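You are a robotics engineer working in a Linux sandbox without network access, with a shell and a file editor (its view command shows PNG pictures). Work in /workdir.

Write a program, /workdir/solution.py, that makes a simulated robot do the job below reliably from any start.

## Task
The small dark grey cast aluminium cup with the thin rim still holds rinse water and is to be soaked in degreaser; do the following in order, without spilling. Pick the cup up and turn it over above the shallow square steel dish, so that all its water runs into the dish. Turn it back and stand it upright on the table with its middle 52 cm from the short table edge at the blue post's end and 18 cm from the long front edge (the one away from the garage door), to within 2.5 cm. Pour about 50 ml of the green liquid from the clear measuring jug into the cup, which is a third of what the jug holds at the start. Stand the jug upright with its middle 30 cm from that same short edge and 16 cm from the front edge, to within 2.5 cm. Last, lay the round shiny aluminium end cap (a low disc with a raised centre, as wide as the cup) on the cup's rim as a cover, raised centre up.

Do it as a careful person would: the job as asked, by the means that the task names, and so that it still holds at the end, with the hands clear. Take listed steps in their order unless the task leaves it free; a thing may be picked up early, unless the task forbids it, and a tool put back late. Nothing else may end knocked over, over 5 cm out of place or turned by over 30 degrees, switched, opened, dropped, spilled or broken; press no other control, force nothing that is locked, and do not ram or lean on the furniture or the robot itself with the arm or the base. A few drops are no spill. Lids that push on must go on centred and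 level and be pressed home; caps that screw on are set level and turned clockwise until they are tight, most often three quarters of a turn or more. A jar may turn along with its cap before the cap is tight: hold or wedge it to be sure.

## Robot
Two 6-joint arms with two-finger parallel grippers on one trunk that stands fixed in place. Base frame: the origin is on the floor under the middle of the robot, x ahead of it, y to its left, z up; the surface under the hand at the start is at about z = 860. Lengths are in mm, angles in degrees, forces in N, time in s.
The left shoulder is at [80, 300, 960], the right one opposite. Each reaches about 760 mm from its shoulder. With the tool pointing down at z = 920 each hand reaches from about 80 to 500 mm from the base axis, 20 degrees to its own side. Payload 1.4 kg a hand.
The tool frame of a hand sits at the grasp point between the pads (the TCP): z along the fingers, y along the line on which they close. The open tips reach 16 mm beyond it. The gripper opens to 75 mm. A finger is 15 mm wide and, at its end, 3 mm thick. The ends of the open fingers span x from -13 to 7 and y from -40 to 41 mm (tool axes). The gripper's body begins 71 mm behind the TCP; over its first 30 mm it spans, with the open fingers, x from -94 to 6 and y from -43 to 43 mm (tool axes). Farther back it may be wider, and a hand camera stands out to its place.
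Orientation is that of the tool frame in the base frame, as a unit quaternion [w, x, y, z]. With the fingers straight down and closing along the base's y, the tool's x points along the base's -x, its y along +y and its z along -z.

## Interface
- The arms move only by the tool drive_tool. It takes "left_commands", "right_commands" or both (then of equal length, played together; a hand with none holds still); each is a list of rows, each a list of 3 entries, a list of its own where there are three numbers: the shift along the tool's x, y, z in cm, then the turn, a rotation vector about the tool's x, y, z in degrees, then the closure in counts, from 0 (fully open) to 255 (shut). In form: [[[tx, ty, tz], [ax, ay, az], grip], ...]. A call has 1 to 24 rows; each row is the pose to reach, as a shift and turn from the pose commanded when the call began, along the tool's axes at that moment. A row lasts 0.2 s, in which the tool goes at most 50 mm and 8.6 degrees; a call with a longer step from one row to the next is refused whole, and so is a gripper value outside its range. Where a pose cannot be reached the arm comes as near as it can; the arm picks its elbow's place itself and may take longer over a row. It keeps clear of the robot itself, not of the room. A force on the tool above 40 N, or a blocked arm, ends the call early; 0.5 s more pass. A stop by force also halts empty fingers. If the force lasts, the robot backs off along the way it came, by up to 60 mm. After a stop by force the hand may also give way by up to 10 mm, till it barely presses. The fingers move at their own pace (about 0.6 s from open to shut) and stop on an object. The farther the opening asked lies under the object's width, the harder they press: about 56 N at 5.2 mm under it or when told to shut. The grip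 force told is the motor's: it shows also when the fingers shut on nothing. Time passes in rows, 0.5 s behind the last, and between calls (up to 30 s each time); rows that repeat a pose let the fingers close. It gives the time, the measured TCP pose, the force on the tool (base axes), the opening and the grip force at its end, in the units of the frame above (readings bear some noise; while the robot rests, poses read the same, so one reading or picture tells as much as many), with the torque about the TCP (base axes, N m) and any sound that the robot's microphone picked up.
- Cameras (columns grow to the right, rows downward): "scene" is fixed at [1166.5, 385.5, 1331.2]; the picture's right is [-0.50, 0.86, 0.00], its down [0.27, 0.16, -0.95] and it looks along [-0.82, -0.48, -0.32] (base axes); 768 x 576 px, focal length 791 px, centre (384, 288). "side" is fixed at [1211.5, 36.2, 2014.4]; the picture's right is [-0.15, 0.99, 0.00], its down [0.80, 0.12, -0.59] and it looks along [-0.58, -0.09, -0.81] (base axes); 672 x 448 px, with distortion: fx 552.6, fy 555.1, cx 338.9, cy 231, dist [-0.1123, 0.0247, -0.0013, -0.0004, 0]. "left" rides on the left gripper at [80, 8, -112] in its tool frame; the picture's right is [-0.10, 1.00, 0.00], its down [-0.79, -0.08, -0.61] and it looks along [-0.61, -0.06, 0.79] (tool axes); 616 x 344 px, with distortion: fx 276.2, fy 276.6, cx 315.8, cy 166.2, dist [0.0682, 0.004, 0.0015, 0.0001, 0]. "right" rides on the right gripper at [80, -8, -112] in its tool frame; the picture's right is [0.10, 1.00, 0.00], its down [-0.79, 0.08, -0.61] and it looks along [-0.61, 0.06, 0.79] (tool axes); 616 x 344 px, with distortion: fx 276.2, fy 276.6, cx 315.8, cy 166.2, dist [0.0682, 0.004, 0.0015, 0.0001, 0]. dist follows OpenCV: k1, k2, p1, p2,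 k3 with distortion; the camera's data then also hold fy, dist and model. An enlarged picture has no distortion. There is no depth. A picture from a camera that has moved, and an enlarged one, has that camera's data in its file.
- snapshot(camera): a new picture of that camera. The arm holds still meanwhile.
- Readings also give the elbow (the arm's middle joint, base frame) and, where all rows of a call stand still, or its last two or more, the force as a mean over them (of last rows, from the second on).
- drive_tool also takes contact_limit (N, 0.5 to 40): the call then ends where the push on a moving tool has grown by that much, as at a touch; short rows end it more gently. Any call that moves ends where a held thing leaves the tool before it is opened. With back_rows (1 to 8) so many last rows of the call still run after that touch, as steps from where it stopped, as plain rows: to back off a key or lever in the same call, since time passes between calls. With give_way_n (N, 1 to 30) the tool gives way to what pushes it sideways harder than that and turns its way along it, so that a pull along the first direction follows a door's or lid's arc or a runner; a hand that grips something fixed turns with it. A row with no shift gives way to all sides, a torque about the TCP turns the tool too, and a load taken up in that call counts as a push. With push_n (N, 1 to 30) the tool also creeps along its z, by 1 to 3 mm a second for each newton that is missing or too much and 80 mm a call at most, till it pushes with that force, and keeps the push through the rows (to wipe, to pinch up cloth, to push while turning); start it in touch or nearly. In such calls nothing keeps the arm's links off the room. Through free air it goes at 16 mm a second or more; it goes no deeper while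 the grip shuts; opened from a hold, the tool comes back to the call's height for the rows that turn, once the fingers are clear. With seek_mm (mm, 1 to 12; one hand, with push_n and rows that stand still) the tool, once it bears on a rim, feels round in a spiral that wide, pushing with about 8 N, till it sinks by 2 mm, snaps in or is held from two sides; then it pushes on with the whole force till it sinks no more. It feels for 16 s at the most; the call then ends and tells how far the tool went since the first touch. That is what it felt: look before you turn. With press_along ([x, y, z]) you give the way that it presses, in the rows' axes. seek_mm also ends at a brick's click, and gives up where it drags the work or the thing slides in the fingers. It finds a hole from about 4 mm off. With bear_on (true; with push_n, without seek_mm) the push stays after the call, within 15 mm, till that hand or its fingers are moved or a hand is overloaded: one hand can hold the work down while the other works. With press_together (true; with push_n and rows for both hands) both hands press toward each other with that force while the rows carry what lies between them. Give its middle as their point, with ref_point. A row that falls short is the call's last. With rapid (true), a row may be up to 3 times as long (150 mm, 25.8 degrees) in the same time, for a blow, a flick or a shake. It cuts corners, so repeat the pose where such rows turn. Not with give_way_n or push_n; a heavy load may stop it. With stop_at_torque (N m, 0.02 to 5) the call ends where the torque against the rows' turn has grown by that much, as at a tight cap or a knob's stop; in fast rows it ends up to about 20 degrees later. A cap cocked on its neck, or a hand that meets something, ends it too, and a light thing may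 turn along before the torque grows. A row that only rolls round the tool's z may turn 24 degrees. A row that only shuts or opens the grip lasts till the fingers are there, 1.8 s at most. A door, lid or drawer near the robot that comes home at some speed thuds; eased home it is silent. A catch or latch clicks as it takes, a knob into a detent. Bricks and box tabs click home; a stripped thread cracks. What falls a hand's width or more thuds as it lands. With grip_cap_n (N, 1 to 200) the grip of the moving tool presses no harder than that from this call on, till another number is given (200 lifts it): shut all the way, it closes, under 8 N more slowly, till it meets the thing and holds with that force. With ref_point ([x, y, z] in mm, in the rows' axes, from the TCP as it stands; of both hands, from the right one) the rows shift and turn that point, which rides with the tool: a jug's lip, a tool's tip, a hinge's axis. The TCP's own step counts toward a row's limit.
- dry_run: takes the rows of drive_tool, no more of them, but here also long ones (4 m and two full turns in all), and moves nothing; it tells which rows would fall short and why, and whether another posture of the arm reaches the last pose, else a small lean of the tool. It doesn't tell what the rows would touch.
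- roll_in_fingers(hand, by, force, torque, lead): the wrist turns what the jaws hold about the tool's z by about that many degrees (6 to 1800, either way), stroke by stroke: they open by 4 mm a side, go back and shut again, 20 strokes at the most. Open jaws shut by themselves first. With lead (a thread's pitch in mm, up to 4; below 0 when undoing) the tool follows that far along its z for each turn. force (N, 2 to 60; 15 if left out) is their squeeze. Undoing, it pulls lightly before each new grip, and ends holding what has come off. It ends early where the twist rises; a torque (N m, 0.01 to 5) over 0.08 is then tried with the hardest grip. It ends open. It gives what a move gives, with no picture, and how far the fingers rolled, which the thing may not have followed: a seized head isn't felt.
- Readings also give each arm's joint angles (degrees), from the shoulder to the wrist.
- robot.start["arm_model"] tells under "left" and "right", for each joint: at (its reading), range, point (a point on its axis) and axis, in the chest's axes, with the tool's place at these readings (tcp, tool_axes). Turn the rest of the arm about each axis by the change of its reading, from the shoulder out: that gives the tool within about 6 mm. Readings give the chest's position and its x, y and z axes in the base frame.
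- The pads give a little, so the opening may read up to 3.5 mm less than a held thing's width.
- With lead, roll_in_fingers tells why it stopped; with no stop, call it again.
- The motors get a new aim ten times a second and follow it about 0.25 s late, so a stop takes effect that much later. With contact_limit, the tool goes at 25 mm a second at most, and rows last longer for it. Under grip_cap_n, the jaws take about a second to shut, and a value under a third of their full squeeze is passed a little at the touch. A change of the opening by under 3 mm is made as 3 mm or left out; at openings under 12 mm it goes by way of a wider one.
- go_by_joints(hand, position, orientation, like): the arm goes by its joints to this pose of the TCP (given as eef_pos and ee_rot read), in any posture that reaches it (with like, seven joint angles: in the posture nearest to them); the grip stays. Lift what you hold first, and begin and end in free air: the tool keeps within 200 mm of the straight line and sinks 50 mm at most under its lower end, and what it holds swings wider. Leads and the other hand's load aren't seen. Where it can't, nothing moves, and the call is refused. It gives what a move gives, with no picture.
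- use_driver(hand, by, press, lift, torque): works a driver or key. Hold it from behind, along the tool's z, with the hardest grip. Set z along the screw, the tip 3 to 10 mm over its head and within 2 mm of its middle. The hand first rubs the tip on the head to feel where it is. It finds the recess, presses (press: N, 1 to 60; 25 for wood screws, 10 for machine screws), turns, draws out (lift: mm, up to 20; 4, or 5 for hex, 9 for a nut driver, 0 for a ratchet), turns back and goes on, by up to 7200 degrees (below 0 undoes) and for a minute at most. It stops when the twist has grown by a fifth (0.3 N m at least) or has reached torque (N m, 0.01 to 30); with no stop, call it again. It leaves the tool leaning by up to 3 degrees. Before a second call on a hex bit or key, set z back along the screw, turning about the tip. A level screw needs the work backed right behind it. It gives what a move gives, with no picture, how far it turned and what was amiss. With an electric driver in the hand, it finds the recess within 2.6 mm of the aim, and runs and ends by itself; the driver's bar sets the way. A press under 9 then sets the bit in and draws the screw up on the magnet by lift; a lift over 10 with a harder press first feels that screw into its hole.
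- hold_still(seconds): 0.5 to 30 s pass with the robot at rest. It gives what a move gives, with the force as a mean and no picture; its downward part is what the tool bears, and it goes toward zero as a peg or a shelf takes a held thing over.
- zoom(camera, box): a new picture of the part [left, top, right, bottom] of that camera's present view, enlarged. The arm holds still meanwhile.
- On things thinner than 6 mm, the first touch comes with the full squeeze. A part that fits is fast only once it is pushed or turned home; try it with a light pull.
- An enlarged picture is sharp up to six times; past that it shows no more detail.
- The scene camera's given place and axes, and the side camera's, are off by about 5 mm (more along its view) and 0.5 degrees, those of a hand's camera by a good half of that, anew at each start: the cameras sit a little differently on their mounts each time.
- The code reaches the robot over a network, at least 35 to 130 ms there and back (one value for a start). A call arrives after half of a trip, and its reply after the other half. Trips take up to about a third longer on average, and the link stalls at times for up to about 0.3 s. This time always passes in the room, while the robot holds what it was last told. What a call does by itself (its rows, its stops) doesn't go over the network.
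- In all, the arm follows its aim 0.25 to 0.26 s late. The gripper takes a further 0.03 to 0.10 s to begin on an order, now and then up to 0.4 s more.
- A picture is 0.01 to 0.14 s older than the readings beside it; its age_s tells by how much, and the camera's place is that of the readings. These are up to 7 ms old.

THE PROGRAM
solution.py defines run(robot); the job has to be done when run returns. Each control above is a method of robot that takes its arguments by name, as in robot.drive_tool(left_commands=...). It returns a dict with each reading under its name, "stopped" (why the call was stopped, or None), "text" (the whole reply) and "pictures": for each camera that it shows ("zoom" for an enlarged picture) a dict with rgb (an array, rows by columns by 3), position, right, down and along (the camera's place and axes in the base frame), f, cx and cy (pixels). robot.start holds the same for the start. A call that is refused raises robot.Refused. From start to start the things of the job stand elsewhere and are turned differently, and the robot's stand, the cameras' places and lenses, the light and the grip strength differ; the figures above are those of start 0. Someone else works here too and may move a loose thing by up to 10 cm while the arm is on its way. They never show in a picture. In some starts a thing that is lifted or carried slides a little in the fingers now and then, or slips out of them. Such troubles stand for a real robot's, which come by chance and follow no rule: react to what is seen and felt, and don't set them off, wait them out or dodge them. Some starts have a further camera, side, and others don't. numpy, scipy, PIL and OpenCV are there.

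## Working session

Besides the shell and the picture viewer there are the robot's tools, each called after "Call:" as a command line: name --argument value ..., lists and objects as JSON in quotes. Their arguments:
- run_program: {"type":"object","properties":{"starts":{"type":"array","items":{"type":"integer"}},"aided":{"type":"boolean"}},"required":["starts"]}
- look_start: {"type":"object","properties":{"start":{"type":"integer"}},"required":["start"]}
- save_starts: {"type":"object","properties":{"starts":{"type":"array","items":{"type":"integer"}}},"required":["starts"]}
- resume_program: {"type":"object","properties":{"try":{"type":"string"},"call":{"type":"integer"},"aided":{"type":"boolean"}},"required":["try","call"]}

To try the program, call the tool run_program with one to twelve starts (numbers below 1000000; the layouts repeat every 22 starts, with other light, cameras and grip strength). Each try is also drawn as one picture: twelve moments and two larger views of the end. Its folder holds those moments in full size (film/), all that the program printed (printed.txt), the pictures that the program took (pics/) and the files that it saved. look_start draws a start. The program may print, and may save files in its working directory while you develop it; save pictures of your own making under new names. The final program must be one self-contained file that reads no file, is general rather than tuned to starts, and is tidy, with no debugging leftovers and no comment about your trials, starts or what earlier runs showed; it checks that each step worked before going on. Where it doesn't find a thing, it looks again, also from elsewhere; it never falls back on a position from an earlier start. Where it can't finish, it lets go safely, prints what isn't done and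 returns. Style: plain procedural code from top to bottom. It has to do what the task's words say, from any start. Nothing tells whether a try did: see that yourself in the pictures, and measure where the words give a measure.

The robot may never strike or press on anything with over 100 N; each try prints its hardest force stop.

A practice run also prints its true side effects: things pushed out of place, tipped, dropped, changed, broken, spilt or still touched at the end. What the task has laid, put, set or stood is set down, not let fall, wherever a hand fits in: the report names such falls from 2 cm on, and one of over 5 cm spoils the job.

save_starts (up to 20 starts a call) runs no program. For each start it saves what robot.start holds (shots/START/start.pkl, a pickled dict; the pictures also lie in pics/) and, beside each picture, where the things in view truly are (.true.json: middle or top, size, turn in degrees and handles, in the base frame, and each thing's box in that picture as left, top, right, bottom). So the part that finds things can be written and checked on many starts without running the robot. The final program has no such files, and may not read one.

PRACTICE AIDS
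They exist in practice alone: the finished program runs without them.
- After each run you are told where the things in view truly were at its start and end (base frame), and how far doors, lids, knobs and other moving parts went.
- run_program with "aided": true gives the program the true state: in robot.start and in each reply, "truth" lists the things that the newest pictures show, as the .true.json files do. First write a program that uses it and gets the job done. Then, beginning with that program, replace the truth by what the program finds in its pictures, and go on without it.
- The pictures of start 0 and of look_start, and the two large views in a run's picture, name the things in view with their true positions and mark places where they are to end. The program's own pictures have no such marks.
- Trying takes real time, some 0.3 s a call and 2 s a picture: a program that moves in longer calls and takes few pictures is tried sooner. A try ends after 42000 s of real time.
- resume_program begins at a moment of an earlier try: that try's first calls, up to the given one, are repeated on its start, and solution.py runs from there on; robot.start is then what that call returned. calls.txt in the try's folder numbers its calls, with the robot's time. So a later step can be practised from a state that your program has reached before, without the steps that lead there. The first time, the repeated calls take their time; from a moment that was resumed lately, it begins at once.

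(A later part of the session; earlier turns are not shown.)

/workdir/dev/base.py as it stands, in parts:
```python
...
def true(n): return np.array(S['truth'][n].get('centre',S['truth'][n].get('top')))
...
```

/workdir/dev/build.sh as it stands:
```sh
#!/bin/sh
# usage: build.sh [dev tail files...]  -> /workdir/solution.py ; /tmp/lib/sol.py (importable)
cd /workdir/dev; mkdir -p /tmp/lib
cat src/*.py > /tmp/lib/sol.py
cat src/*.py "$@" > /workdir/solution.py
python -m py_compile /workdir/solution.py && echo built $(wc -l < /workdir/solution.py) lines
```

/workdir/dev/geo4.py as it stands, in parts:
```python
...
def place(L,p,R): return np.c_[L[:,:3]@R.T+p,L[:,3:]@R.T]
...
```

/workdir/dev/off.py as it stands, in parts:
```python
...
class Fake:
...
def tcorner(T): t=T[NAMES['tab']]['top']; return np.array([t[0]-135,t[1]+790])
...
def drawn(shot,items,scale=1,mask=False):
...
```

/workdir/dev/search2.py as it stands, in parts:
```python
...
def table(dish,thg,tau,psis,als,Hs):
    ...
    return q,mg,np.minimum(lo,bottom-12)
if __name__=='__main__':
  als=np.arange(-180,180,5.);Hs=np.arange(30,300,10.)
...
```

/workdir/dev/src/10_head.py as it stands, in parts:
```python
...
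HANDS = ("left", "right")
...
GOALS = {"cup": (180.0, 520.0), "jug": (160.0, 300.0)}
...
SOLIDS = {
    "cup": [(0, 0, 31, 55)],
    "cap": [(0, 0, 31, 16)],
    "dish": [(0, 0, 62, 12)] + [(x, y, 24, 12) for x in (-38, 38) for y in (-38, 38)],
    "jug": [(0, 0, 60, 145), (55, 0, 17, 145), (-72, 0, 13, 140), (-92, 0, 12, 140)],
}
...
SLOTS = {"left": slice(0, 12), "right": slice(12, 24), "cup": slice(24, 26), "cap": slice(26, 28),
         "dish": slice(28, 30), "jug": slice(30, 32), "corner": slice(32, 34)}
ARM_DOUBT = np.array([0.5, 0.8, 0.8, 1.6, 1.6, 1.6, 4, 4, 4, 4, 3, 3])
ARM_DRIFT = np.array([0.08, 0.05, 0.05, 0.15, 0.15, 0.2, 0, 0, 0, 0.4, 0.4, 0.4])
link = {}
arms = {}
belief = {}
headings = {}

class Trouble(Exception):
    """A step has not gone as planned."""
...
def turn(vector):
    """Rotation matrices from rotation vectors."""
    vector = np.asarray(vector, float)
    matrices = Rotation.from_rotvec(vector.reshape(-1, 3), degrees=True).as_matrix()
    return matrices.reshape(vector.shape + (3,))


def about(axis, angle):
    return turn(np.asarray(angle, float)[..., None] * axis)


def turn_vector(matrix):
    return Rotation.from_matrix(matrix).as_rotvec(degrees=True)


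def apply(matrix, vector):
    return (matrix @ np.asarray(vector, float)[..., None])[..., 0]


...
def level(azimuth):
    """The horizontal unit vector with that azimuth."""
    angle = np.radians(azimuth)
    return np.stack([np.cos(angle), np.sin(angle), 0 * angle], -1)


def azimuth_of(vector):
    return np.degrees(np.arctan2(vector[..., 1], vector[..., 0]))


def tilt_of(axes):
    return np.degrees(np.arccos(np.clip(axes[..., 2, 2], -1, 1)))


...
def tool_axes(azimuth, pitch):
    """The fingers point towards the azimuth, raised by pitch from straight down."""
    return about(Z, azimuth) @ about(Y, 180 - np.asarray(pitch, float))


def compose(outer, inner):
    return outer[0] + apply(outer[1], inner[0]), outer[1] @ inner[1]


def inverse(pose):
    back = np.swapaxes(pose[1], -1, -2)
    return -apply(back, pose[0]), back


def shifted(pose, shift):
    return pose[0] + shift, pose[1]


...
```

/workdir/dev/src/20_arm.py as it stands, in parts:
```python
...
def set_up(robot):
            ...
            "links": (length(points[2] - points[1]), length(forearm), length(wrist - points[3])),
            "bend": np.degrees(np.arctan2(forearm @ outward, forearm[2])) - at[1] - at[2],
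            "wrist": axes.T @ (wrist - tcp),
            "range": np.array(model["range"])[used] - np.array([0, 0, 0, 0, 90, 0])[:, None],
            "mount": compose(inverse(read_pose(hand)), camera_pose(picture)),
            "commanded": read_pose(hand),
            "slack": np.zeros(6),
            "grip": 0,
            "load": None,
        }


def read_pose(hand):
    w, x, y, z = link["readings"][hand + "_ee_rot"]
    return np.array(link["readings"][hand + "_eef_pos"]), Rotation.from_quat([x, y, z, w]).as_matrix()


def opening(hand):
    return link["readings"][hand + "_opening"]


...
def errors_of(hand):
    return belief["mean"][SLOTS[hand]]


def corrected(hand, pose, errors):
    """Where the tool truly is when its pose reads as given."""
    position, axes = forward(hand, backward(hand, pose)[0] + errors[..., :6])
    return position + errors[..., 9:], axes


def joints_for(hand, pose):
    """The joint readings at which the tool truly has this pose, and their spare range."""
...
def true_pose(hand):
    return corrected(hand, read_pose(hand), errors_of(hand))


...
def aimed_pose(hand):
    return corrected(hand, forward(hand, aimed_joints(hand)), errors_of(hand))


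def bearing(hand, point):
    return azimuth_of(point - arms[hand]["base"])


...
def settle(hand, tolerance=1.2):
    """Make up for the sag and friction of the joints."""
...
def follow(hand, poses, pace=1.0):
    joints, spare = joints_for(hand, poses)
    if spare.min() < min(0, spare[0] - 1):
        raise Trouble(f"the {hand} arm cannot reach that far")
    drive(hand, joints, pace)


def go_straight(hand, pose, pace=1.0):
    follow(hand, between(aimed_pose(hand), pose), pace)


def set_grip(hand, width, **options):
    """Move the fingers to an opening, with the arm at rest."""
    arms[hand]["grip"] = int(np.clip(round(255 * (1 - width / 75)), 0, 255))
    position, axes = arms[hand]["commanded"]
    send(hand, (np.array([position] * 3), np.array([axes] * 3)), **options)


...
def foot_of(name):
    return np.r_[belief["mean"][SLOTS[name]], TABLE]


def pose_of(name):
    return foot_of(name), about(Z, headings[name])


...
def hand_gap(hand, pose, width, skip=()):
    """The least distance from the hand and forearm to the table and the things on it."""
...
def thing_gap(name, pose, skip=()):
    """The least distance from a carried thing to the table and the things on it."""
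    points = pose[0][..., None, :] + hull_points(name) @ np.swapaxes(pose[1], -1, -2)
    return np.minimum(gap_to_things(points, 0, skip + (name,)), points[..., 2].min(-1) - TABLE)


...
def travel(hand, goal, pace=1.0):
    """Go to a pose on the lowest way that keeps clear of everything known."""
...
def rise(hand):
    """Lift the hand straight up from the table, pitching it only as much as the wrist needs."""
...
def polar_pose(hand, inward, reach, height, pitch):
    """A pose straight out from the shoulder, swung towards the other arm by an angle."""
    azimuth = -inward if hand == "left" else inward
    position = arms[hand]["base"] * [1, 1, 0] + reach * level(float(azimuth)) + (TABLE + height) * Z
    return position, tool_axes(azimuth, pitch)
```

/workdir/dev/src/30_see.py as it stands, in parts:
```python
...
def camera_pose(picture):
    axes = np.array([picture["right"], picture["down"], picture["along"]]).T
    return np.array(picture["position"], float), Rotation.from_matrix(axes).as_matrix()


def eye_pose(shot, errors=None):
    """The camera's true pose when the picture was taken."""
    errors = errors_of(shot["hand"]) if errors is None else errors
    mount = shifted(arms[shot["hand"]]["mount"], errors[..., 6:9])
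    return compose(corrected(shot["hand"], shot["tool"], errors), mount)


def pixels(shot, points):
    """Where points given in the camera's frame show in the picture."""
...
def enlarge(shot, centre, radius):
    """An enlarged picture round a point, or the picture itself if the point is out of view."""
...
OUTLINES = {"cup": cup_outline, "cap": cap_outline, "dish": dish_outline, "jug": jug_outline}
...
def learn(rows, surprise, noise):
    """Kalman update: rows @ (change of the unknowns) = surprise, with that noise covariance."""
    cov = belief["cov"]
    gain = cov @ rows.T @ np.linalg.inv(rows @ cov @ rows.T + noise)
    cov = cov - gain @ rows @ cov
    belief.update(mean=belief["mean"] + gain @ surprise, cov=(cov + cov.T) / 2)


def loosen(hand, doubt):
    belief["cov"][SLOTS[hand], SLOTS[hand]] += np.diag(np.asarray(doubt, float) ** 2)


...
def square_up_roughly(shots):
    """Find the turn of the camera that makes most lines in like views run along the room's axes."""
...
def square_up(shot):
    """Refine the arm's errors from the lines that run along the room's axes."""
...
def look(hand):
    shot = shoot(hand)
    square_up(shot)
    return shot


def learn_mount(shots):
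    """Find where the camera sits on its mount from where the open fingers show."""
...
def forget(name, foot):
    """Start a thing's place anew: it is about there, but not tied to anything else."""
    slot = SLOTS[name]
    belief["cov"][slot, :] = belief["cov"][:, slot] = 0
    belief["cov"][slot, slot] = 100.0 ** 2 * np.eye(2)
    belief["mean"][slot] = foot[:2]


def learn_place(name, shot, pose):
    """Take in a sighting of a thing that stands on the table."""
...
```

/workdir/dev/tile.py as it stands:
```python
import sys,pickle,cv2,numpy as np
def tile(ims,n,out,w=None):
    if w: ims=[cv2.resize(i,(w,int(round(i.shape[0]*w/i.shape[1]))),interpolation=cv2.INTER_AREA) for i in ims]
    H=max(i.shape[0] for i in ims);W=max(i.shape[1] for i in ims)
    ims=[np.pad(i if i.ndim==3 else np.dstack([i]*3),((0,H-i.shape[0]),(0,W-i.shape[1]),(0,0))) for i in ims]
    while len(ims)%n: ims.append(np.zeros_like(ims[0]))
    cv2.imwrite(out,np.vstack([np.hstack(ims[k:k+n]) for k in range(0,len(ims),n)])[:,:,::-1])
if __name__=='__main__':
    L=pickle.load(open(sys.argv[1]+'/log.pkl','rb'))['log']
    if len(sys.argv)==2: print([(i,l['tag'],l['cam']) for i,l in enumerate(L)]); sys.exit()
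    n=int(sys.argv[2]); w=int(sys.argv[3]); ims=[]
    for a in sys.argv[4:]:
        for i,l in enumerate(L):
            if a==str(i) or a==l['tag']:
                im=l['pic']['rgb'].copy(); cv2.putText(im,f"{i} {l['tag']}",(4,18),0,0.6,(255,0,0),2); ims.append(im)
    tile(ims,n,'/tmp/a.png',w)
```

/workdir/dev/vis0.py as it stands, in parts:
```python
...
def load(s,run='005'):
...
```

View /tmp/a.png

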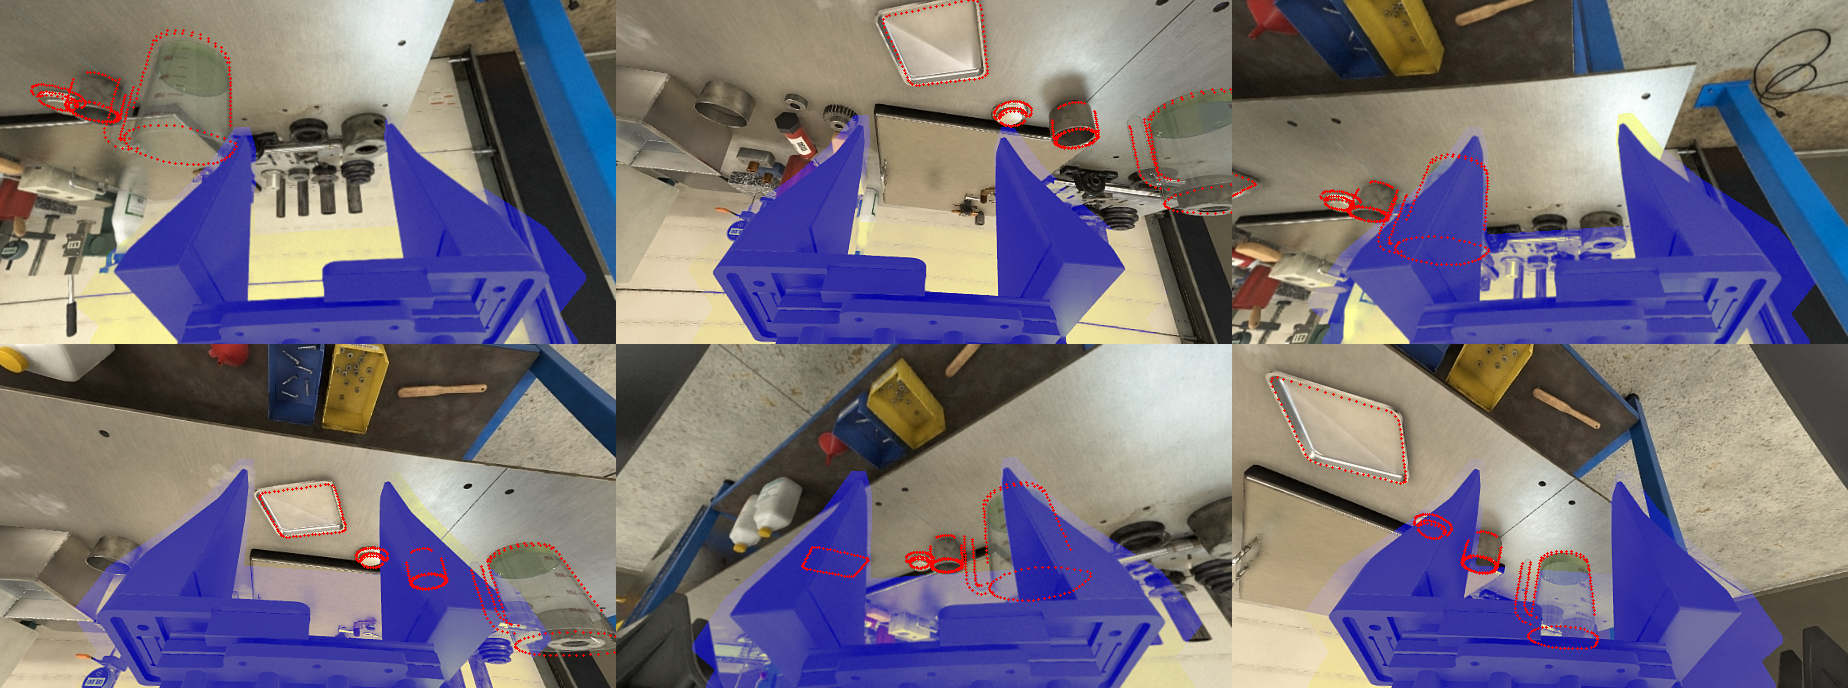

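```bash
cd /workdir/dev && python - <<'E'
import re
p='src/20_arm.py'; s=open(p).read()
s=s.replace('''            "load": None,
        }
''','''            "load": None,
        }
        tip = read_pose(hand)
        rows = np.zeros((3, len(doubt)))
        rows[:, SLOTS[hand]] = (corrected(hand, tip, np.eye(12))[0] - tip[0]).T
        learn(rows, np.zeros(3), TIP_DOUBT ** 2 * np.eye(3))
''')
open(p,'w').write(s)
p='src/10_head.py'; s=open(p).read()
s=s.replace("ARM_DOUBT = np.array([0.5, 0.8, 0.8, 1.6, 1.6, 1.6, 4, 4, 4, 4, 3, 3])","ARM_DOUBT = np.array([0.6, 0.7, 0.7, 1.6, 1.6, 1.6, 4, 4, 4, 20, 20, 20])\nTIP_DOUBT = 3.0")
open(p,'w').write(s)
E
./build.sh && python t_cal.py | grep -v '^    [lr]'
```

```text
built 755 lines
0 left [ 0.4 -0.3 -0.3 -1.6 -1.1  0.3 -1.4 -0.7  0.  -7.8  0.6 -1.3]
0 right [ 0.4  0.2  0.2  1.3 -1.4 -2.7  2.3  0.3 -4.6  6.   3.1  1.1]
   cup [1 0 4] q0.73 v1.0 ->[1 1] cup [-1  0  1] q0.71 v1.0 ->[0 0] cap [-1 -2  1] q0.71 v1.0 ->[ 0 -2] cap [-1 -1  0] q0.68 v1.0 ->[-1 -1] jug [7 4 3] q0.56 v0.7 ->[8 5] jug [7 4 2] q0.55 v0.7 ->[8 4] 5.8
2 left [ 0.1 -0.1 -0.1 -0.7 -1.3  1.8  0.3  0.1 -4.1 -3.8  1.9 -0.6]
2 right [ 0.1 -0.2 -0.2 -0.8 -1.9 -1.1 -3.3  1.1  3.2 -4.7  5.3 -0.4]
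   cup [ 2 -1  4] q0.76 v0.9 ->[3 0] cup [ 3 -1  0] q0.71 v1.0 ->[3 0] cap [ 0 -4  0] q0.67 v1.0 ->[ 0 -4] cap [-1 -3  1] q0.64 v1.0 ->[ 0 -3] jug [4 1 2] q0.50 v0.7 ->[4 1] jug [3 1 1] q0.46 v0.7 ->[4 1] 5.7
3 left [ 0.6  0.1  0.   0.3 -1.7 -1.5  0.2  0.3 -2.6  0.8  3.3  0.1]
3 right [-0.8  0.1  0.1  0.6  0.4  4.  -2.2  0.5  3.4  2.7 -1.7  0.3]
   cup [ 2 -2  2] q0.73 v1.0 ->[ 3 -2] cup [ 2 -2  0] q0.68 v1.0 ->[ 3 -2] cap [ 0 -5  1] q0.69 v1.0 ->[ 1 -5] cap [ 3 -5 -1] q0.66 v1.0 ->[ 2 -5] jug [5 2 2] q0.45 v0.7 ->[5 3] jug [5 3 1] q0.52 v0.7 ->[5 3] 5.8
6 left [-0.   0.2  0.2  0.9  1.2  1.  -2.6 -1.6  2.7  4.4 -4.5  0.7]
6 right [-0.  -0.2 -0.2 -1.1  1.   1.   5.7  1.8 -1.  -5.9 -3.4 -1. ]
   cup [1 0 3] q0.75 v1.0 ->[2 1] cup [2 1 1] q0.69 v1.0 ->[2 1] cap [-1 -3  3] q0.68 v1.0 ->[ 1 -2] cap [ 1 -2  2] q0.66 v1.0 ->[ 1 -1] jug [4 0 1] q0.44 v0.7 ->[5 1] jug [6 2 2] q0.46 v0.7 ->[5 1] 5.8
11 left [ 0.2 -0.3 -0.3 -1.4  0.6 -0.2 -0.8 -1.9 -2.4 -7.8 -2.2 -0.8]
11 right [ 0.   0.1  0.1  0.6  1.1 -1.5 -1.5 -1.   5.9  3.1 -2.5  0.5]
   cup [ 1 -1  2] q0.79 v1.0 ->[ 1 -1] cup [ 0 -1  0] q0.70 v1.0 ->[ 1 -1] cap [-1 -2  2] q0.66 v1.0 ->[ 0 -2] cap [0 0 0] q0.63 v1.0 ->[ 0 -1] jug [5 1 3] q0.49 v0.7 ->[6 2] jug [6 0 2] q0.50 v0.7 ->[6 1] 6.1
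16 left [ 0.5  0.5  0.4  2.4 -2.8 -2.1 -3.3 -3.7 -1.5 12.6  6.2  2.4]
16 right [ 0.1  0.3  0.3  1.4 -0.9  1.2  2.4  2.3  2.   7.6  0.8  1.3]
   cup [3 0 1] q0.80 v1.0 ->[3 0] cup [ 3  0 -1] q0.69 v1.0 ->[3 0] cap [ 2 -3  2] q0.68 v1.0 ->[ 3 -3] cap [ 2 -3  1] q0.62 v1.0 ->[ 2 -3] jug [ 5 -2  4] q0.47 v0.7 ->[ 6 -1] jug [4 0 0] q0.48 v0.7 ->[5 0] 5.7
18 left [ 0.1 -0.2 -0.2 -0.9 -1.   0.1  0.1 -0.6  1.7 -5.   2.2 -0.8]
18 right [ 0.2  0.1  0.1  0.4 -2.6 -0.7  0.9  3.2 -4.4  2.4  6.7  0.4]
   cup [4 0 3] q0.72 v1.0 ->[5 1] cup [4 1 1] q0.65 v1.0 ->[4 1] cap [ 5 -1  0] q0.61 v1.0 ->[ 5 -1] cap [ 3 -2  0] q0.59 v1.0 ->[ 4 -2] jug [7 2 1] q0.49 v0.7 ->[7 2] jug [4 2 1] q0.48 v0.7 ->[5 2] 5.9
```

```bash
cd /workdir/dev && cat > src/50_hold.py <<'E'


# ---------------------------------------------------------------- picking up and setting down

def sight(hand, name, doubt=6.0):
    """Look closely at a thing that should be standing at its known place."""
    shot = look(hand)
    centre = foot_of(name) + SOLIDS[name][0][3] / 2 * Z
    close = enlarge(shot, centre, VIEW_RADIUS[name] + 2 * doubt)
    spin = 4 if name in ("dish", "jug") else 0
    pose, quality, seen = fit(close, OUTLINES[name], pose_of(name), [doubt, doubt, 3, 0, 0, spin], 1000)
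    if quality < GOOD_FIT[name] or seen < 0.45:
        return False
    learn_place(name, close, pose)
    return True


def check_seat(hand):
    """Measure how the held thing sits in the fingers. Gives how far it has slid since last time."""
    name, seat = arms[hand]["load"]
    shot = look(hand)
    tool = corrected(hand, shot["tool"], errors_of(hand))
    expected = compose(tool, seat)
    pose, quality, seen = fit(shot, OUTLINES[name], expected, [3, 3, 3, 3, 3, 3], 1000)
    arms[hand]["load"] = name, compose(inverse(tool), pose)
    return quality, seen


def grasp_on(name, pitch):
    """The tool's pose in the thing's own frame when it grips it."""
    if name == "cup":
        return np.array([0, 0, 38.0]) + 0 * pitch[..., None], tool_axes(0, pitch)
    if name == "jug":
        return np.array([-95, 0, 66.0]) + 0 * pitch[..., None], tool_axes(-90, pitch)
    axes = tool_axes(0, pitch)
    return np.array([1.5, 0, 7.0]) - apply(axes, [7, 0, 16]), axes


def ease(hand, pose, width, skip=()):
    """How much room there is for the hand at a pose, in the joints and on the table."""
    return np.minimum(2 * joints_for(hand, pose)[1], hand_gap(hand, pose, width, skip))


def plan_grasp(hand, name, destination):
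    """The best pitch and heading for gripping a thing that has to go to that destination."""
    pitches = np.array(PITCHES[name], float)[:, None]
    sides = np.arange(-45.0, 46, 5)
    grasp = grasp_on(name, pitches + 0 * sides)
    facing = bearing(hand, foot_of(name)) + sides if name != "jug" else headings[name] + 0 * sides
    tool = compose((foot_of(name), about(Z, facing)), grasp)
    room = np.min([ease(hand, shifted(tool, -back * tool[1][..., 2]), WIDE[name], (name,))
                   for back in (0, 40, 80, 120)], axis=0)
    facing_there = bearing(hand, destination) + sides + (90 if name == "jug" else 0)
    there = compose((destination, about(Z, facing_there)), grasp)
    room = np.minimum(room, ease(hand, there, WIDE[name], (name, "cup")).max(1)[:, None])
    merit = np.minimum(room, 14) - 0.05 * np.abs(sides) - 0.1 * np.abs(pitches - pitches[0])
    row, column = np.unravel_index(merit.argmax(), merit.shape)
    return room[row, column], pitches[row, 0], facing[column]


def pick_up(hand, name, destination):
    room, pitch, facing = plan_grasp(hand, name, destination)
    grasp = grasp_on(name, pitch)
    set_grip(hand, WIDE[name])
    for back in (120, 50, 0):
        tool = compose((foot_of(name), about(Z, headings[name] if name == "jug" else facing)), grasp)
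        pose = shifted(tool, -back * tool[1][:, 2])
        if back == 120:
            travel(hand, pose)
        else:
            go_straight(hand, pose, 0.5)
        settle(hand)
        if back and not sight(hand, name):
            raise Trouble(f"the {name} is not where it was")
    set_grip(hand, 0)
    arms[hand]["load"] = name, compose(inverse(true_pose(hand)), (foot_of(name), tool[1] @ grasp[1].T))
    check_seat(hand)
    go_straight(hand, shifted(aimed_pose(hand), 22 * Z), 0.3)
    loosen(hand, LOAD_DOUBT[name] * np.array([0, 0.3, 0.3, 1, 1, 1, 0, 0, 0, 0, 0, 0]))
    settle(hand)
    check_seat(hand)


def holding(hand, pose):
    """The tool's pose that brings the held thing to a pose."""
    return compose(pose, inverse(arms[hand]["load"][1]))


def plan_landing(hand, foot, skip=()):
    """The heading with which the held thing is best set down there."""
    name = arms[hand]["load"][0]
    sides = np.arange(-45.0, 46, 5)
    facing = sides + (headings[name] if name == "jug" else bearing(hand, foot))
    tool = holding(hand, (foot, about(Z, facing)))
    room = np.min([ease(hand, shifted(tool, -back * tool[1][..., 2]), WIDE[name], skip)
                   for back in (0, 40, 80)], axis=0)
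    return facing[(np.minimum(room, 14) - 0.05 * np.abs(sides)).argmax()]


def let_go(hand):
    name, seat = arms[hand]["load"]
    pose = compose(true_pose(hand), seat)
    set_grip(hand, WIDE[name])
    arms[hand]["load"] = None
    forget(name, pose[0])
    headings[name] = azimuth_of(pose[1][:, 0])
    tool = aimed_pose(hand)
    go_straight(hand, shifted(tool, 4 * Z - 60 * tool[1][:, 2]), 0.4)


def set_down(hand, foot):
    name = arms[hand]["load"][0]
    upright = about(Z, plan_landing(hand, foot))
    travel(hand, holding(hand, (foot + 25 * Z, upright)), CARRY_PACE)
    settle(hand)
    check_seat(hand)
    go_straight(hand, holding(hand, (foot + 10 * Z, upright)), 0.3)
    settle(hand)
    go_straight(hand, holding(hand, (foot - 4 * Z, upright)), 0.1)
    let_go(hand)


# ---------------------------------------------------------------- pouring

def tipped(lip, place, direction, tilt):
    """The pose of a vessel tipped towards a direction, with a point of its rim held at a place."""
    axes = turn(level(direction + 90) * np.asarray(tilt)[..., None]) @ about(Z, direction - azimuth_of(lip))
    return place - apply(axes, lip), axes


def lowest_heights(hand, lip, spot, direction, tilts, heights):
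    """Per tilt, the lowest height of the lip over the spot with room for arm, hand and vessel."""
    name = arms[hand]["load"][0]
    vessel = tipped(lip, spot + heights[:, None] * Z, direction, tilts[:, None] + 0 * heights)
    tool = holding(hand, vessel)
    free = ((joints_for(hand, tool)[1] > 2) & (hand_gap(hand, tool, opening(hand)) > 10)
            & (thing_gap(name, vessel) > 11))
    lowest = np.where(free.any(1), heights[free.argmax(1)], np.nan)
    return np.where(np.cumsum(np.isnan(lowest)) > 0, np.nan, lowest)


def plan_emptying(hand):
    """The rim point, direction and heights with which the cup turns farthest, low over the dish."""
    tilts, best = np.arange(0.0, 141, 10), None
    for side in (-30.0, -40, -50, -60):
        for swing in (-75, -85, -95, -105):
            lip, direction = 30 * level(side) + 55 * Z, bearing(hand, foot_of("dish")) + swing
            heights = lowest_heights(hand, lip, foot_of("dish"), direction, tilts, np.arange(35.0, 170, 7))
            count = np.isfinite(heights).sum()
            merit = 10 * count - 0.3 * np.nan_to_num(heights[4:11], nan=170).mean()
            if best is None or merit > best[0]:
                best = merit, lip, direction, tilts[:count], heights[:count]
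    return best[1:]


def plan_pouring(hand):
    """The direction and heights with which the jug's spout comes low over the cup."""
    tilts, best = np.arange(0.0, 86, 5), None
    for swing in np.arange(50.0, 141, 10):
        direction = bearing(hand, foot_of("cup")) + swing
        spot = foot_of("cup") - SPOUT_SHORT * level(direction)
        heights = lowest_heights(hand, SPOUT, spot, direction, tilts, np.arange(72.0, 240, 4))
        if np.isfinite(heights).all():
            tool = holding(hand, tipped(SPOUT, spot + heights[:, None] * Z, direction, tilts))
            merit = min(joints_for(hand, tool)[1].min(), 25) - heights[-4:].mean()
            if best is None or merit > best[0]:
                best = merit, direction, tilts, heights
    if best is None:
        raise Trouble("the jug cannot be brought over the cup")
    return best[1:]


def tipping_way(hand, lip, spot, direction, tilts, heights, first, last):
    angles = np.linspace(first, last, 2 + int(abs(last - first) / 2))
    places = spot + np.interp(angles, tilts, heights)[:, None] * Z
    return holding(hand, tipped(lip, places, direction, angles))


VIEW_RADIUS = {"cup": 50, "cap": 42, "dish": 95, "jug": 130}
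GOOD_FIT = {"cup": 0.45, "cap": 0.42, "dish": 0.4, "jug": 0.3}
PITCHES = {"cup": (52, 55, 58, 48, 44), "cap": (45, 48, 51, 54, 40, 35), "jug": (70,)}
WIDE = {"cup": 75, "cap": 66, "jug": 30}
LOAD_DOUBT = {"cup": 0.4, "cap": 0.2, "jug": 1.0}
CARRY_PACE = 0.55
SPOUT = np.array([70.0, 0, 144])
SPOUT_SHORT = 8.0
E
cat > hooks.py <<'E'


# ======== development hooks
import pickle, copy
LOG=[]; TRUTH={}
NAMES=dict(cup='cast filter bowl',dish='square weighing dish',jug='measuring jug',cap='round bearing end cap',tab='table front strip')
class Tap:
    def __init__(s,robot): s.robot=robot; s.start=robot.start; s.Refused=robot.Refused; s.n=0; s.see(robot.start)
    def see(s,r):
        for t in r.get('truth') or []: TRUTH[t['name']]=t
    def __getattr__(s,k):
        def call(**kw):
            r=getattr(s.robot,k)(**kw); s.n+=1; s.see(r)
            if r.get('heard'): say('heard',r['heard'])
            if r.get('stopped'): say('stopped',r['stopped'])
            return r
        return call
OUT=open('dev.txt','w')
def say(*a):
    f=lambda v: str(np.round(v,1).tolist()) if isinstance(v,np.ndarray) else f'{v:.2f}' if isinstance(v,(float,np.floating)) else str(v)
    print(f"[{link['robot'].n} {link['readings'].get('time_s')}]",*map(f,a),file=OUT,flush=True)
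def tpose(n):
    t=TRUTH[NAMES[n]]; p=np.array(t['centre'],float); p[2]-=SOLIDS[n][0][3]/2; yaw=t['yaw']+(180 if n=='jug' else 0)
    if n=='jug': p+=15*level(float(yaw))
    return p,about(Z,yaw)
def snap_state(): return copy.deepcopy(dict(arms=arms,belief=belief,headings=headings,truth=TRUTH,readings={k:v for k,v in link['readings'].items() if k not in('pictures','text','truth','arm_model')}))
_shoot=shoot
def shoot(hand,box=None):
    k=_shoot(hand,box); import sys
    LOG.append(dict(shot={a:b for a,b in k.items() if a!='fields'},box=box,state=snap_state(),call=link['robot'].n,tag='/'.join(sys._getframe(i).f_code.co_name for i in (3,2,1))))
    k['index']=len(LOG)-1
    return k
_fit=fit
def fit(shot,shape,pose,doubt,*a,**kw):
    r=_fit(shot,shape,pose,doubt,*a,**kw)
    if 'index' in shot: LOG[shot['index']].setdefault('fits',[]).append((shape.__name__,compose(inverse(eye_pose(shot)),r[0]),r[1],r[2]))
    say(' fit',shot.get('index'),shape.__name__[:-8],'at',r[0][0],'moved',r[0][0]-pose[0],turn_vector(r[0][1]@pose[1].T),'q',r[1],'seen',r[2])
    return r
def extra(cam,centre,radius,tag):
    pics=link['robot'].start['pictures']
    if cam not in pics: return
    c=pics[cam]; P,R=camera_pose(c); v=(centre-P)@R; uv=pixels(c,v); s=radius*c['f']/v[2]; size=c['rgb'].shape[1::-1]
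    lo,hi=np.clip(uv-s,0,size),np.clip(uv+s,0,size)
    if (hi-lo).min()<12: return
    p=link['robot'].zoom(camera=cam,box=[int(x) for x in (*lo,*hi)])['pictures']['zoom']
    LOG.append(dict(shot=p,box=1,state=snap_state(),call=link['robot'].n,tag=tag+cam))
def status(hand,tag=''):
    r=link['readings']; a=aimed_pose(hand); t=true_pose(hand)
    say(tag,hand,'tcp',t[0],'err',t[0]-a[0],turn_vector(t[1]@a[1].T),'slack',arms[hand]['slack'],'F',r[hand+'_contact_force'],'T',r[hand+'_ft_torque'],'open',opening(hand),r[hand+'_finger_force'])
    if arms[hand]['load']:
        n,seat=arms[hand]['load']; p=compose(t,seat); say('     ',n,'est',p[0],'tilt',tilt_of(p[1]),'truth',{k:v for k,v in TRUTH.get(NAMES[n],{}).items() if k not in('name','size')},'est centre',p[0]+p[1]@[-15*(n=='jug'),0,SOLIDS[n][0][3]/2])
def dump(): pickle.dump(dict(log=LOG,start=link['robot'].start,truth=TRUTH),open('log.pkl','wb'))
E
cat > x1.py <<'E'
def tsurvey():
    for h in HANDS: rise(h)
    for n in SOLIDS:
        p,R=tpose(n); forget(n,p); headings[n]=azimuth_of(R[:,0])
    t=TRUTH[NAMES['tab']]['top']; forget('corner',np.array([t[0]-135,t[1]+790]))
    for h in HANDS:
        shots=[]
        for v in [(0,320,250,30),(32,350,250,30),(0,220,200,14)]:
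            travel(h,polar_pose(h,*v)); shots.append(shoot(h))
        square_up_roughly(shots); learn_mount(shots)
        for k in shots: square_up(k)
        say(h,errors_of(h))
def goal_of(n): return foot_of('corner')+[GOALS[n][0],-GOALS[n][1],0]
def run(robot):
    set_up(Tap(robot))
    try:
        tsurvey(); h='right'
        pick_up(h,'cup',goal_of('cup')); status(h,'picked')
        lip,d,tilts,hs=plan_emptying(h); say('plan',lip,d,tilts,hs)
        way=lambda a,b: tipping_way(h,lip,foot_of('dish'),d,tilts,hs,a,b)
        w=way(0,1); travel(h,(w[0][0],w[1][0]),CARRY_PACE); settle(h); look(h); status(h,'over dish')
        marks=[0,45,65,85,105,tilts[-1]]
        for a,b in zip(marks,marks[1:]):
            follow(h,way(a,b),0.5); status(h,f'tilt {b}'); extra('scene',foot_of('dish')+50*Z,130,'empty'); look(h)
        link['robot'].hold_still(seconds=2)
        follow(h,way(tilts[-1],0),1); settle(h); check_seat(h)
        set_down(h,goal_of('cup')); sight(h,'cup'); say('cup',foot_of('cup'),goal_of('cup'),tpose('cup')[0])
        travel(h,polar_pose(h,-40,240,200,20))
        h='left'; travel(h,polar_pose(h,40,330,200,30)); sight(h,'cup')
        pick_up(h,'jug',goal_of('jug')); status(h,'picked')
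        d,tilts,hs=plan_pouring(h); say('plan',d,tilts,hs)
        way=lambda a,b: tipping_way(h,SPOUT,foot_of('cup')-SPOUT_SHORT*level(d),d,tilts,hs,a,b)
        w=way(0,1); travel(h,(w[0][0],w[1][0]),CARRY_PACE); settle(h); check_seat(h); status(h,'over cup')
        marks=[0,40,60,66,69,71,73,75]
        for a,b in zip(marks,marks[1:]):
            follow(h,way(a,b),0.5 if b<62 else 0.1)
            if b<62: settle(h)
            link['robot'].hold_still(seconds=2); look(h); status(h,f'tilt {b}'); extra('scene',foot_of('cup')+70*Z,130,'pour')
        follow(h,way(75,0),0.6); settle(h); check_seat(h); status(h,'back')
        set_down(h,goal_of('jug')+7*Y); sight(h,'jug'); extra('scene',foot_of('jug')+50*Z,100,'end'); extra('side',foot_of('cup')+30*Z,60,'end')
        travel(h,polar_pose(h,0,220,200,14))
        h='right'; travel(h,polar_pose(h,30,400,200,35)); sight(h,'cup')
        pick_up(h,'cap',foot_of('cup')+55*Z); status(h,'picked')
        up=about(Z,plan_landing(h,foot_of('cup')+55*Z,('cup',)))
        travel(h,holding(h,(foot_of('cup')+85*Z,up))); settle(h); check_seat(h); sight(h,'cup')
        go_straight(h,holding(h,(foot_of('cup')+63*Z,up)),0.3); settle(h); check_seat(h); sight(h,'cup'); status(h,'above')
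        go_straight(h,holding(h,(foot_of('cup')+52*Z,up)),0.1); status(h,'down')
        let_go(h); look(h); travel(h,polar_pose(h,0,220,200,14))
    finally: dump()
E
cat > show.py <<'E'
"""show.py RUN [ncols width sel...] : list or tile logged pictures with their fits"""
from off import *
def restore(e):
    st=e['state']; arms.clear(); arms.update(st['arms']); belief.update(st['belief']); headings.clear(); headings.update(st['headings']); link['readings']=st['readings']
    return dict(e['shot'],fields={})
def loadlog(run): return pickle.load(open(f'/workdir/runs/{run}/log.pkl','rb'))
if __name__=='__main__':
    L=loadlog(sys.argv[1])['log']
    if len(sys.argv)==2: print(' '.join(f"{i}:{e['tag']}" for i,e in enumerate(L))); sys.exit()
    ims=[]
    for a in sys.argv[4:]:
        run,_,a=a.rpartition(':'); LL=loadlog(run)['log'] if run else L
        for i,e in enumerate(LL):
            if a==str(i) or (not a[0].isdigit() and a in e['tag']) or ('-' in a and a[0].isdigit() and int(a.split('-')[0])<=i<=int(a.split('-')[1])):
                k=restore(e); im=k['rgb'].copy()
                if 'hand' in k:
                    im=drawn(k,[(getattr(sol,f[0]),compose(eye_pose(k),f[1])) for f in e.get('fits',[]) if hasattr(sol,f[0])])[::-1,::-1].copy()
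                cv2.putText(im,f"{i} {e['tag'][-28:]}",(4,18),0,0.6,(255,0,0),2); ims.append(im)
    tile(ims,int(sys.argv[2]),'/tmp/a.png',int(sys.argv[3]))
E
./build.sh hooks.py x1.py && cat > t_plan.py <<'E'
from off import *
import json,glob
def layout(i):
    st=pickle.load(open(f'/workdir/shots/{i}/start.pkl','rb')); T={}
    for f in glob.glob(f'/workdir/shots/{i}/pics/*.true.json'):
        for t in json.load(open(f))['things']: T[t['name']]=t
    set_up(Fake(st)); link['readings']=dict(st)
    for n in SOLIDS:
        p,R=tpose(T,n); forget(n,p); headings[n]=azimuth_of(R[:,0])
    forget('corner',tcorner(T)); return T
def goal_of(n): return foot_of('corner')+[GOALS[n][0],-GOALS[n][1],0]
if __name__=='__main__':
  for i in range(22):
    layout(i); t0=time.time()
    g=plan_grasp('right','cup',goal_of('cup')); arms['right']['load']='cup',inverse(grasp_on('cup',g[1])); link['readings']['right_opening']=62
    lip,d,t,h=plan_emptying('right'); o=f"{i} cup room {g[0]:.0f} p{g[1]:.0f} s{g[2]-bearing('right',foot_of('cup')):.0f} | psi {azimuth_of(lip):.0f} d{d-bearing('right',foot_of('dish')):.0f} max{t[-1]:.0f} H{h[[0,4,6,8,10,-1]].astype(int)}"
    arms['right']['load']=None; forget('cup',goal_of('cup'))
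    g=plan_grasp('left','jug',goal_of('jug')); arms['left']['load']='jug',inverse(grasp_on('jug',g[1])); link['readings']['left_opening']=11
    try: d,t,h=plan_pouring('left'); o+=f" | jug room {g[0]:.0f} d{d-bearing('left',foot_of('cup')):.0f} H{h[[0,8,12,14,15,16]].astype(int)}"
    except Trouble: o+=' NOPOUR'
    arms['left']['load']=None; forget('jug',goal_of('jug'))
    g=plan_grasp('right','cap',goal_of('cup')+55*Z); print(o,f"| cap room {g[0]:.0f} p{g[1]:.0f} s{g[2]-bearing('right',foot_of('cap')):.0f}",round(time.time()-t0,1))
E
python t_plan.py
```

```text
built 1042 lines
0 cup room 15 p55 s20 | psi -30 d-85 max130 H[84 70 56 35 42 84] | jug room 9 d60 H[212 124  88  72  72  72] | cap room 9 p45 s0 0.7
1 cup room 24 p52 s0 | psi -30 d-95 max130 H[84 70 56 35 35 84] | jug room 9 d60 H[212 124  88  72  72  72] | cap room 9 p45 s0 0.7
2 cup room 24 p52 s0 | psi -30 d-95 max130 H[84 70 56 35 35 84] | jug room 9 d60 H[212 124  88  72  72  72] | cap room 9 p45 s0 0.6
3 cup room 24 p52 s0 | psi -30 d-95 max130 H[84 70 56 35 42 84] | jug room 9 d60 H[212 124  88  72  72  72] | cap room 9 p45 s0 0.6
4 cup room 24 p52 s0 | psi -30 d-95 max130 H[84 70 56 35 42 91] | jug room 9 d60 H[212 124  88  72  72  72] | cap room 9 p45 s0 0.6
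5 cup room 24 p52 s0 | psi -30 d-95 max130 H[84 70 56 35 42 91] | jug room 9 d60 H[212 124  88  72  72  72] | cap room 9 p45 s0 0.6
6 cup room 24 p52 s0 | psi -30 d-85 max130 H[84 70 56 35 35 84] | jug room 9 d60 H[212 124  88  72  72  72] | cap room 9 p51 s-5 0.6
7 cup room 24 p52 s0 | psi -30 d-95 max130 H[84 70 56 35 42 91] | jug room 9 d60 H[212 124  88  72  72  72] | cap room 9 p45 s0 0.6
8 cup room 16 p52 s0 | psi -30 d-95 max130 H[84 70 56 35 42 91] | jug room 9 d60 H[212 124  88  72  72  72] | cap room 9 p45 s0 0.6
9 cup room 24 p52 s0 | psi -30 d-85 max120 H[84 70 56 35 42 77] | jug room 9 d60 H[212 124  88  72  72  72] | cap room 9 p45 s0 0.6
10 cup room 24 p52 s0 | psi -30 d-95 max130 H[84 70 56 35 42 91] | jug room 9 d60 H[212 124  88  72  72  72] | cap room 9 p45 s0 0.6
11 cup room 24 p52 s0 | psi -30 d-95 max130 H[84 70 56 35 42 91] | jug room 9 d60 H[212 124  88  72  72  72] | cap room 9 p45 s0 0.6
12 cup room 24 p52 s0 | psi -40 d-85 max120 H[84 70 56 35 42 77] | jug room 9 d60 H[212 124  88  72  72  72] | cap room 9 p51 s0 0.6
13 cup room 24 p52 s0 | psi -30 d-95 max130 H[84 70 56 35 42 91] | jug room 9 d60 H[212 124  88  72  72  72] | cap room 9 p45 s0 0.6
14 cup room 24 p52 s0 | psi -30 d-95 max130 H[84 70 56 35 35 84] | jug room 9 d60 H[212 124  88  72  72  72] | cap room 9 p51 s-15 0.6
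15 cup room 24 p52 s0 | psi -30 d-95 max130 H[84 70 56 35 35 84] | jug room 9 d60 H[212 124  88  72  72  72] | cap room 9 p45 s0 0.6
16 cup room 17 p55 s0 | psi -30 d-85 max130 H[84 70 56 35 35 84] | jug room 9 d60 H[212 124  88  72  72  72] | cap room 3 p54 s-10 0.6
17 cup room 20 p52 s0 | psi -30 d-95 max130 H[84 70 56 35 35 84] | jug room 9 d60 H[212 124  88  72  72  72] | cap room 9 p45 s0 0.6
18 cup room 24 p52 s0 | psi -30 d-95 max130 H[84 70 56 35 35 84] | jug room 9 d60 H[212 124  88  72  72  72] | cap room 9 p45 s0 0.6
19 cup room 24 p52 s0 | psi -30 d-95 max130 H[84 70 56 35 42 91] | jug room 9 d60 H[212 124  88  72  72  72] | cap room 9 p48 s0 0.6
20 cup room 18 p52 s0 | psi -30 d-95 max130 H[84 70 56 35 35 91] | jug room 9 d60 H[212 124  88  72  72  72] | cap room 9 p45 s0 0.6
21 cup room 24 p52 s0 | psi -30 d-95 max130 H[84 70 56 35 35 84] | jug room 9 d60 H[212 124  88  72  72  72] | cap room 9 p45 s0 0.6
```

Call:
run_program --starts '[2]' --aided true

```text
start 2: the program crashed; ended at 244 s after 188 calls; force stops 0; side effects: none; picture: runs/009_start2/film.png
truly, at the start (base frame, mm): cast filter bowl middle [459.0, 46.0, 888.0], turned -15.0 degrees; square weighing dish middle [452.0, -201.0, 866.0], turned 3.0 degrees; table front strip top [525.0, -270.0, 860.0], turned -90.0 degrees; measuring jug middle [628.0, 225.0, 932.0], turned -90.0 degrees; round bearing end cap middle [611.0, -160.0, 868.0], turned -121.0 degrees; dark v-belt sheave middle [804.0, 302.0, 872.0], turned -90.0 degrees; split coupling cover middle [810.0, 426.0, 892.0], turned -90.0 degrees; steel spur gear middle [725.0, -405.0, 874.0], turned -90.0 degrees; set-screw shaft collar middle [700.0, -480.0, 867.0], turned -90.0 degrees;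 bearing inner ring middle [821.0, 163.0, 892.0], turned to 0.0 degrees (shut 0.0, open 360.0); black pillow block bearing middle [823.0, 163.0, 893.0], turned -90.0 degrees
truly, at the end (base frame, mm): cast filter bowl middle [572.0, -1.0, 888.0], turned -45.0 degrees; square weighing dish middle [452.0, -201.0, 866.0], turned 3.0 degrees; table front strip top [525.0, -270.0, 860.0], turned -90.0 degrees; measuring jug middle [573.0, 212.0, 932.0], turned -56.0 degrees; round bearing end cap middle [606.0, -163.0, 868.0], turned -123.0 degrees; steel spur gear middle [725.0, -405.0, 874.0], turned -90.0 degrees; scrubbing brush middle [815.0, -415.0, 877.0], turned -8.0 degrees; set-screw shaft collar middle [700.0, -480.0, 867.0], turned -90.0 degrees; stainless tank lid middle [950.0, -132.0, 891.0], turned -90.0 degrees; brass terminal plate middle [969.0, -20.0, 894.0], turned -90.0 degrees; bearing inner ring middle [821.0, 163.0, 892.0], turned to 0.0 degrees (shut 0.0, open 360.0); black pillow block bearing middle [823.0, 163.0, 893.0], turned -90.0 degrees; push-type grease gun middle [822.0, -505.0, 879.0], turned 2.0 degrees; flanged bronze bush middle [1012.0, -34.0, 896.0], turned -82.0 degrees; nylon drain block middle [965.0, -415.0, 890.0], turned -90.0 degrees; corroded stub shaft middle [965.0, 89.0, 874.0], turned -90.0 degrees
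truly, parts that move: bearing inner ring turns from 0 (shut) to 360 (open) degrees: 0 at the start, 0 to 0 on the way, 0 at the end; long puller jaw turns from -4 (shut) to 45 (open) degrees: -0 at the start, -0 to -0 on the way, -0 at the end; short puller jaw turns from -4 (shut) to 45 (open) degrees: -0 at the start, -0 to -0 on the way, -0 at the end; puller forcing screw turns from 0 (shut) to 6912 (open) degrees: 1440 at the start, 1440 to 1440 on the way, 1440 at the end
Traceback (most recent call last):
  File "solution.py", line 1036, in run
    pick_up(h,'cap',foot_of('cup')+55*Z); status(h,'picked')
    ~~~~~~~^^^^^^^^^^^^^^^^^^^^^^^^^^^^^
  File "solution.py", line 835, in pick_up
    settle(hand)
    ~~~~~~^^^^^^
  File "solution.py", line 288, in settle
    drive(hand, wanted[None])
    ~~~~~^^^^^^^^^^^^^^^^^^^^
  File "solution.py", line 275, in drive
    raise Trouble(f"the {hand} arm stopped: {reason}")
<run_path>.Trouble: the right arm stopped: stopped in row 2 (right hand): the held thing left the tool; the commanded pose is now the measured one
```

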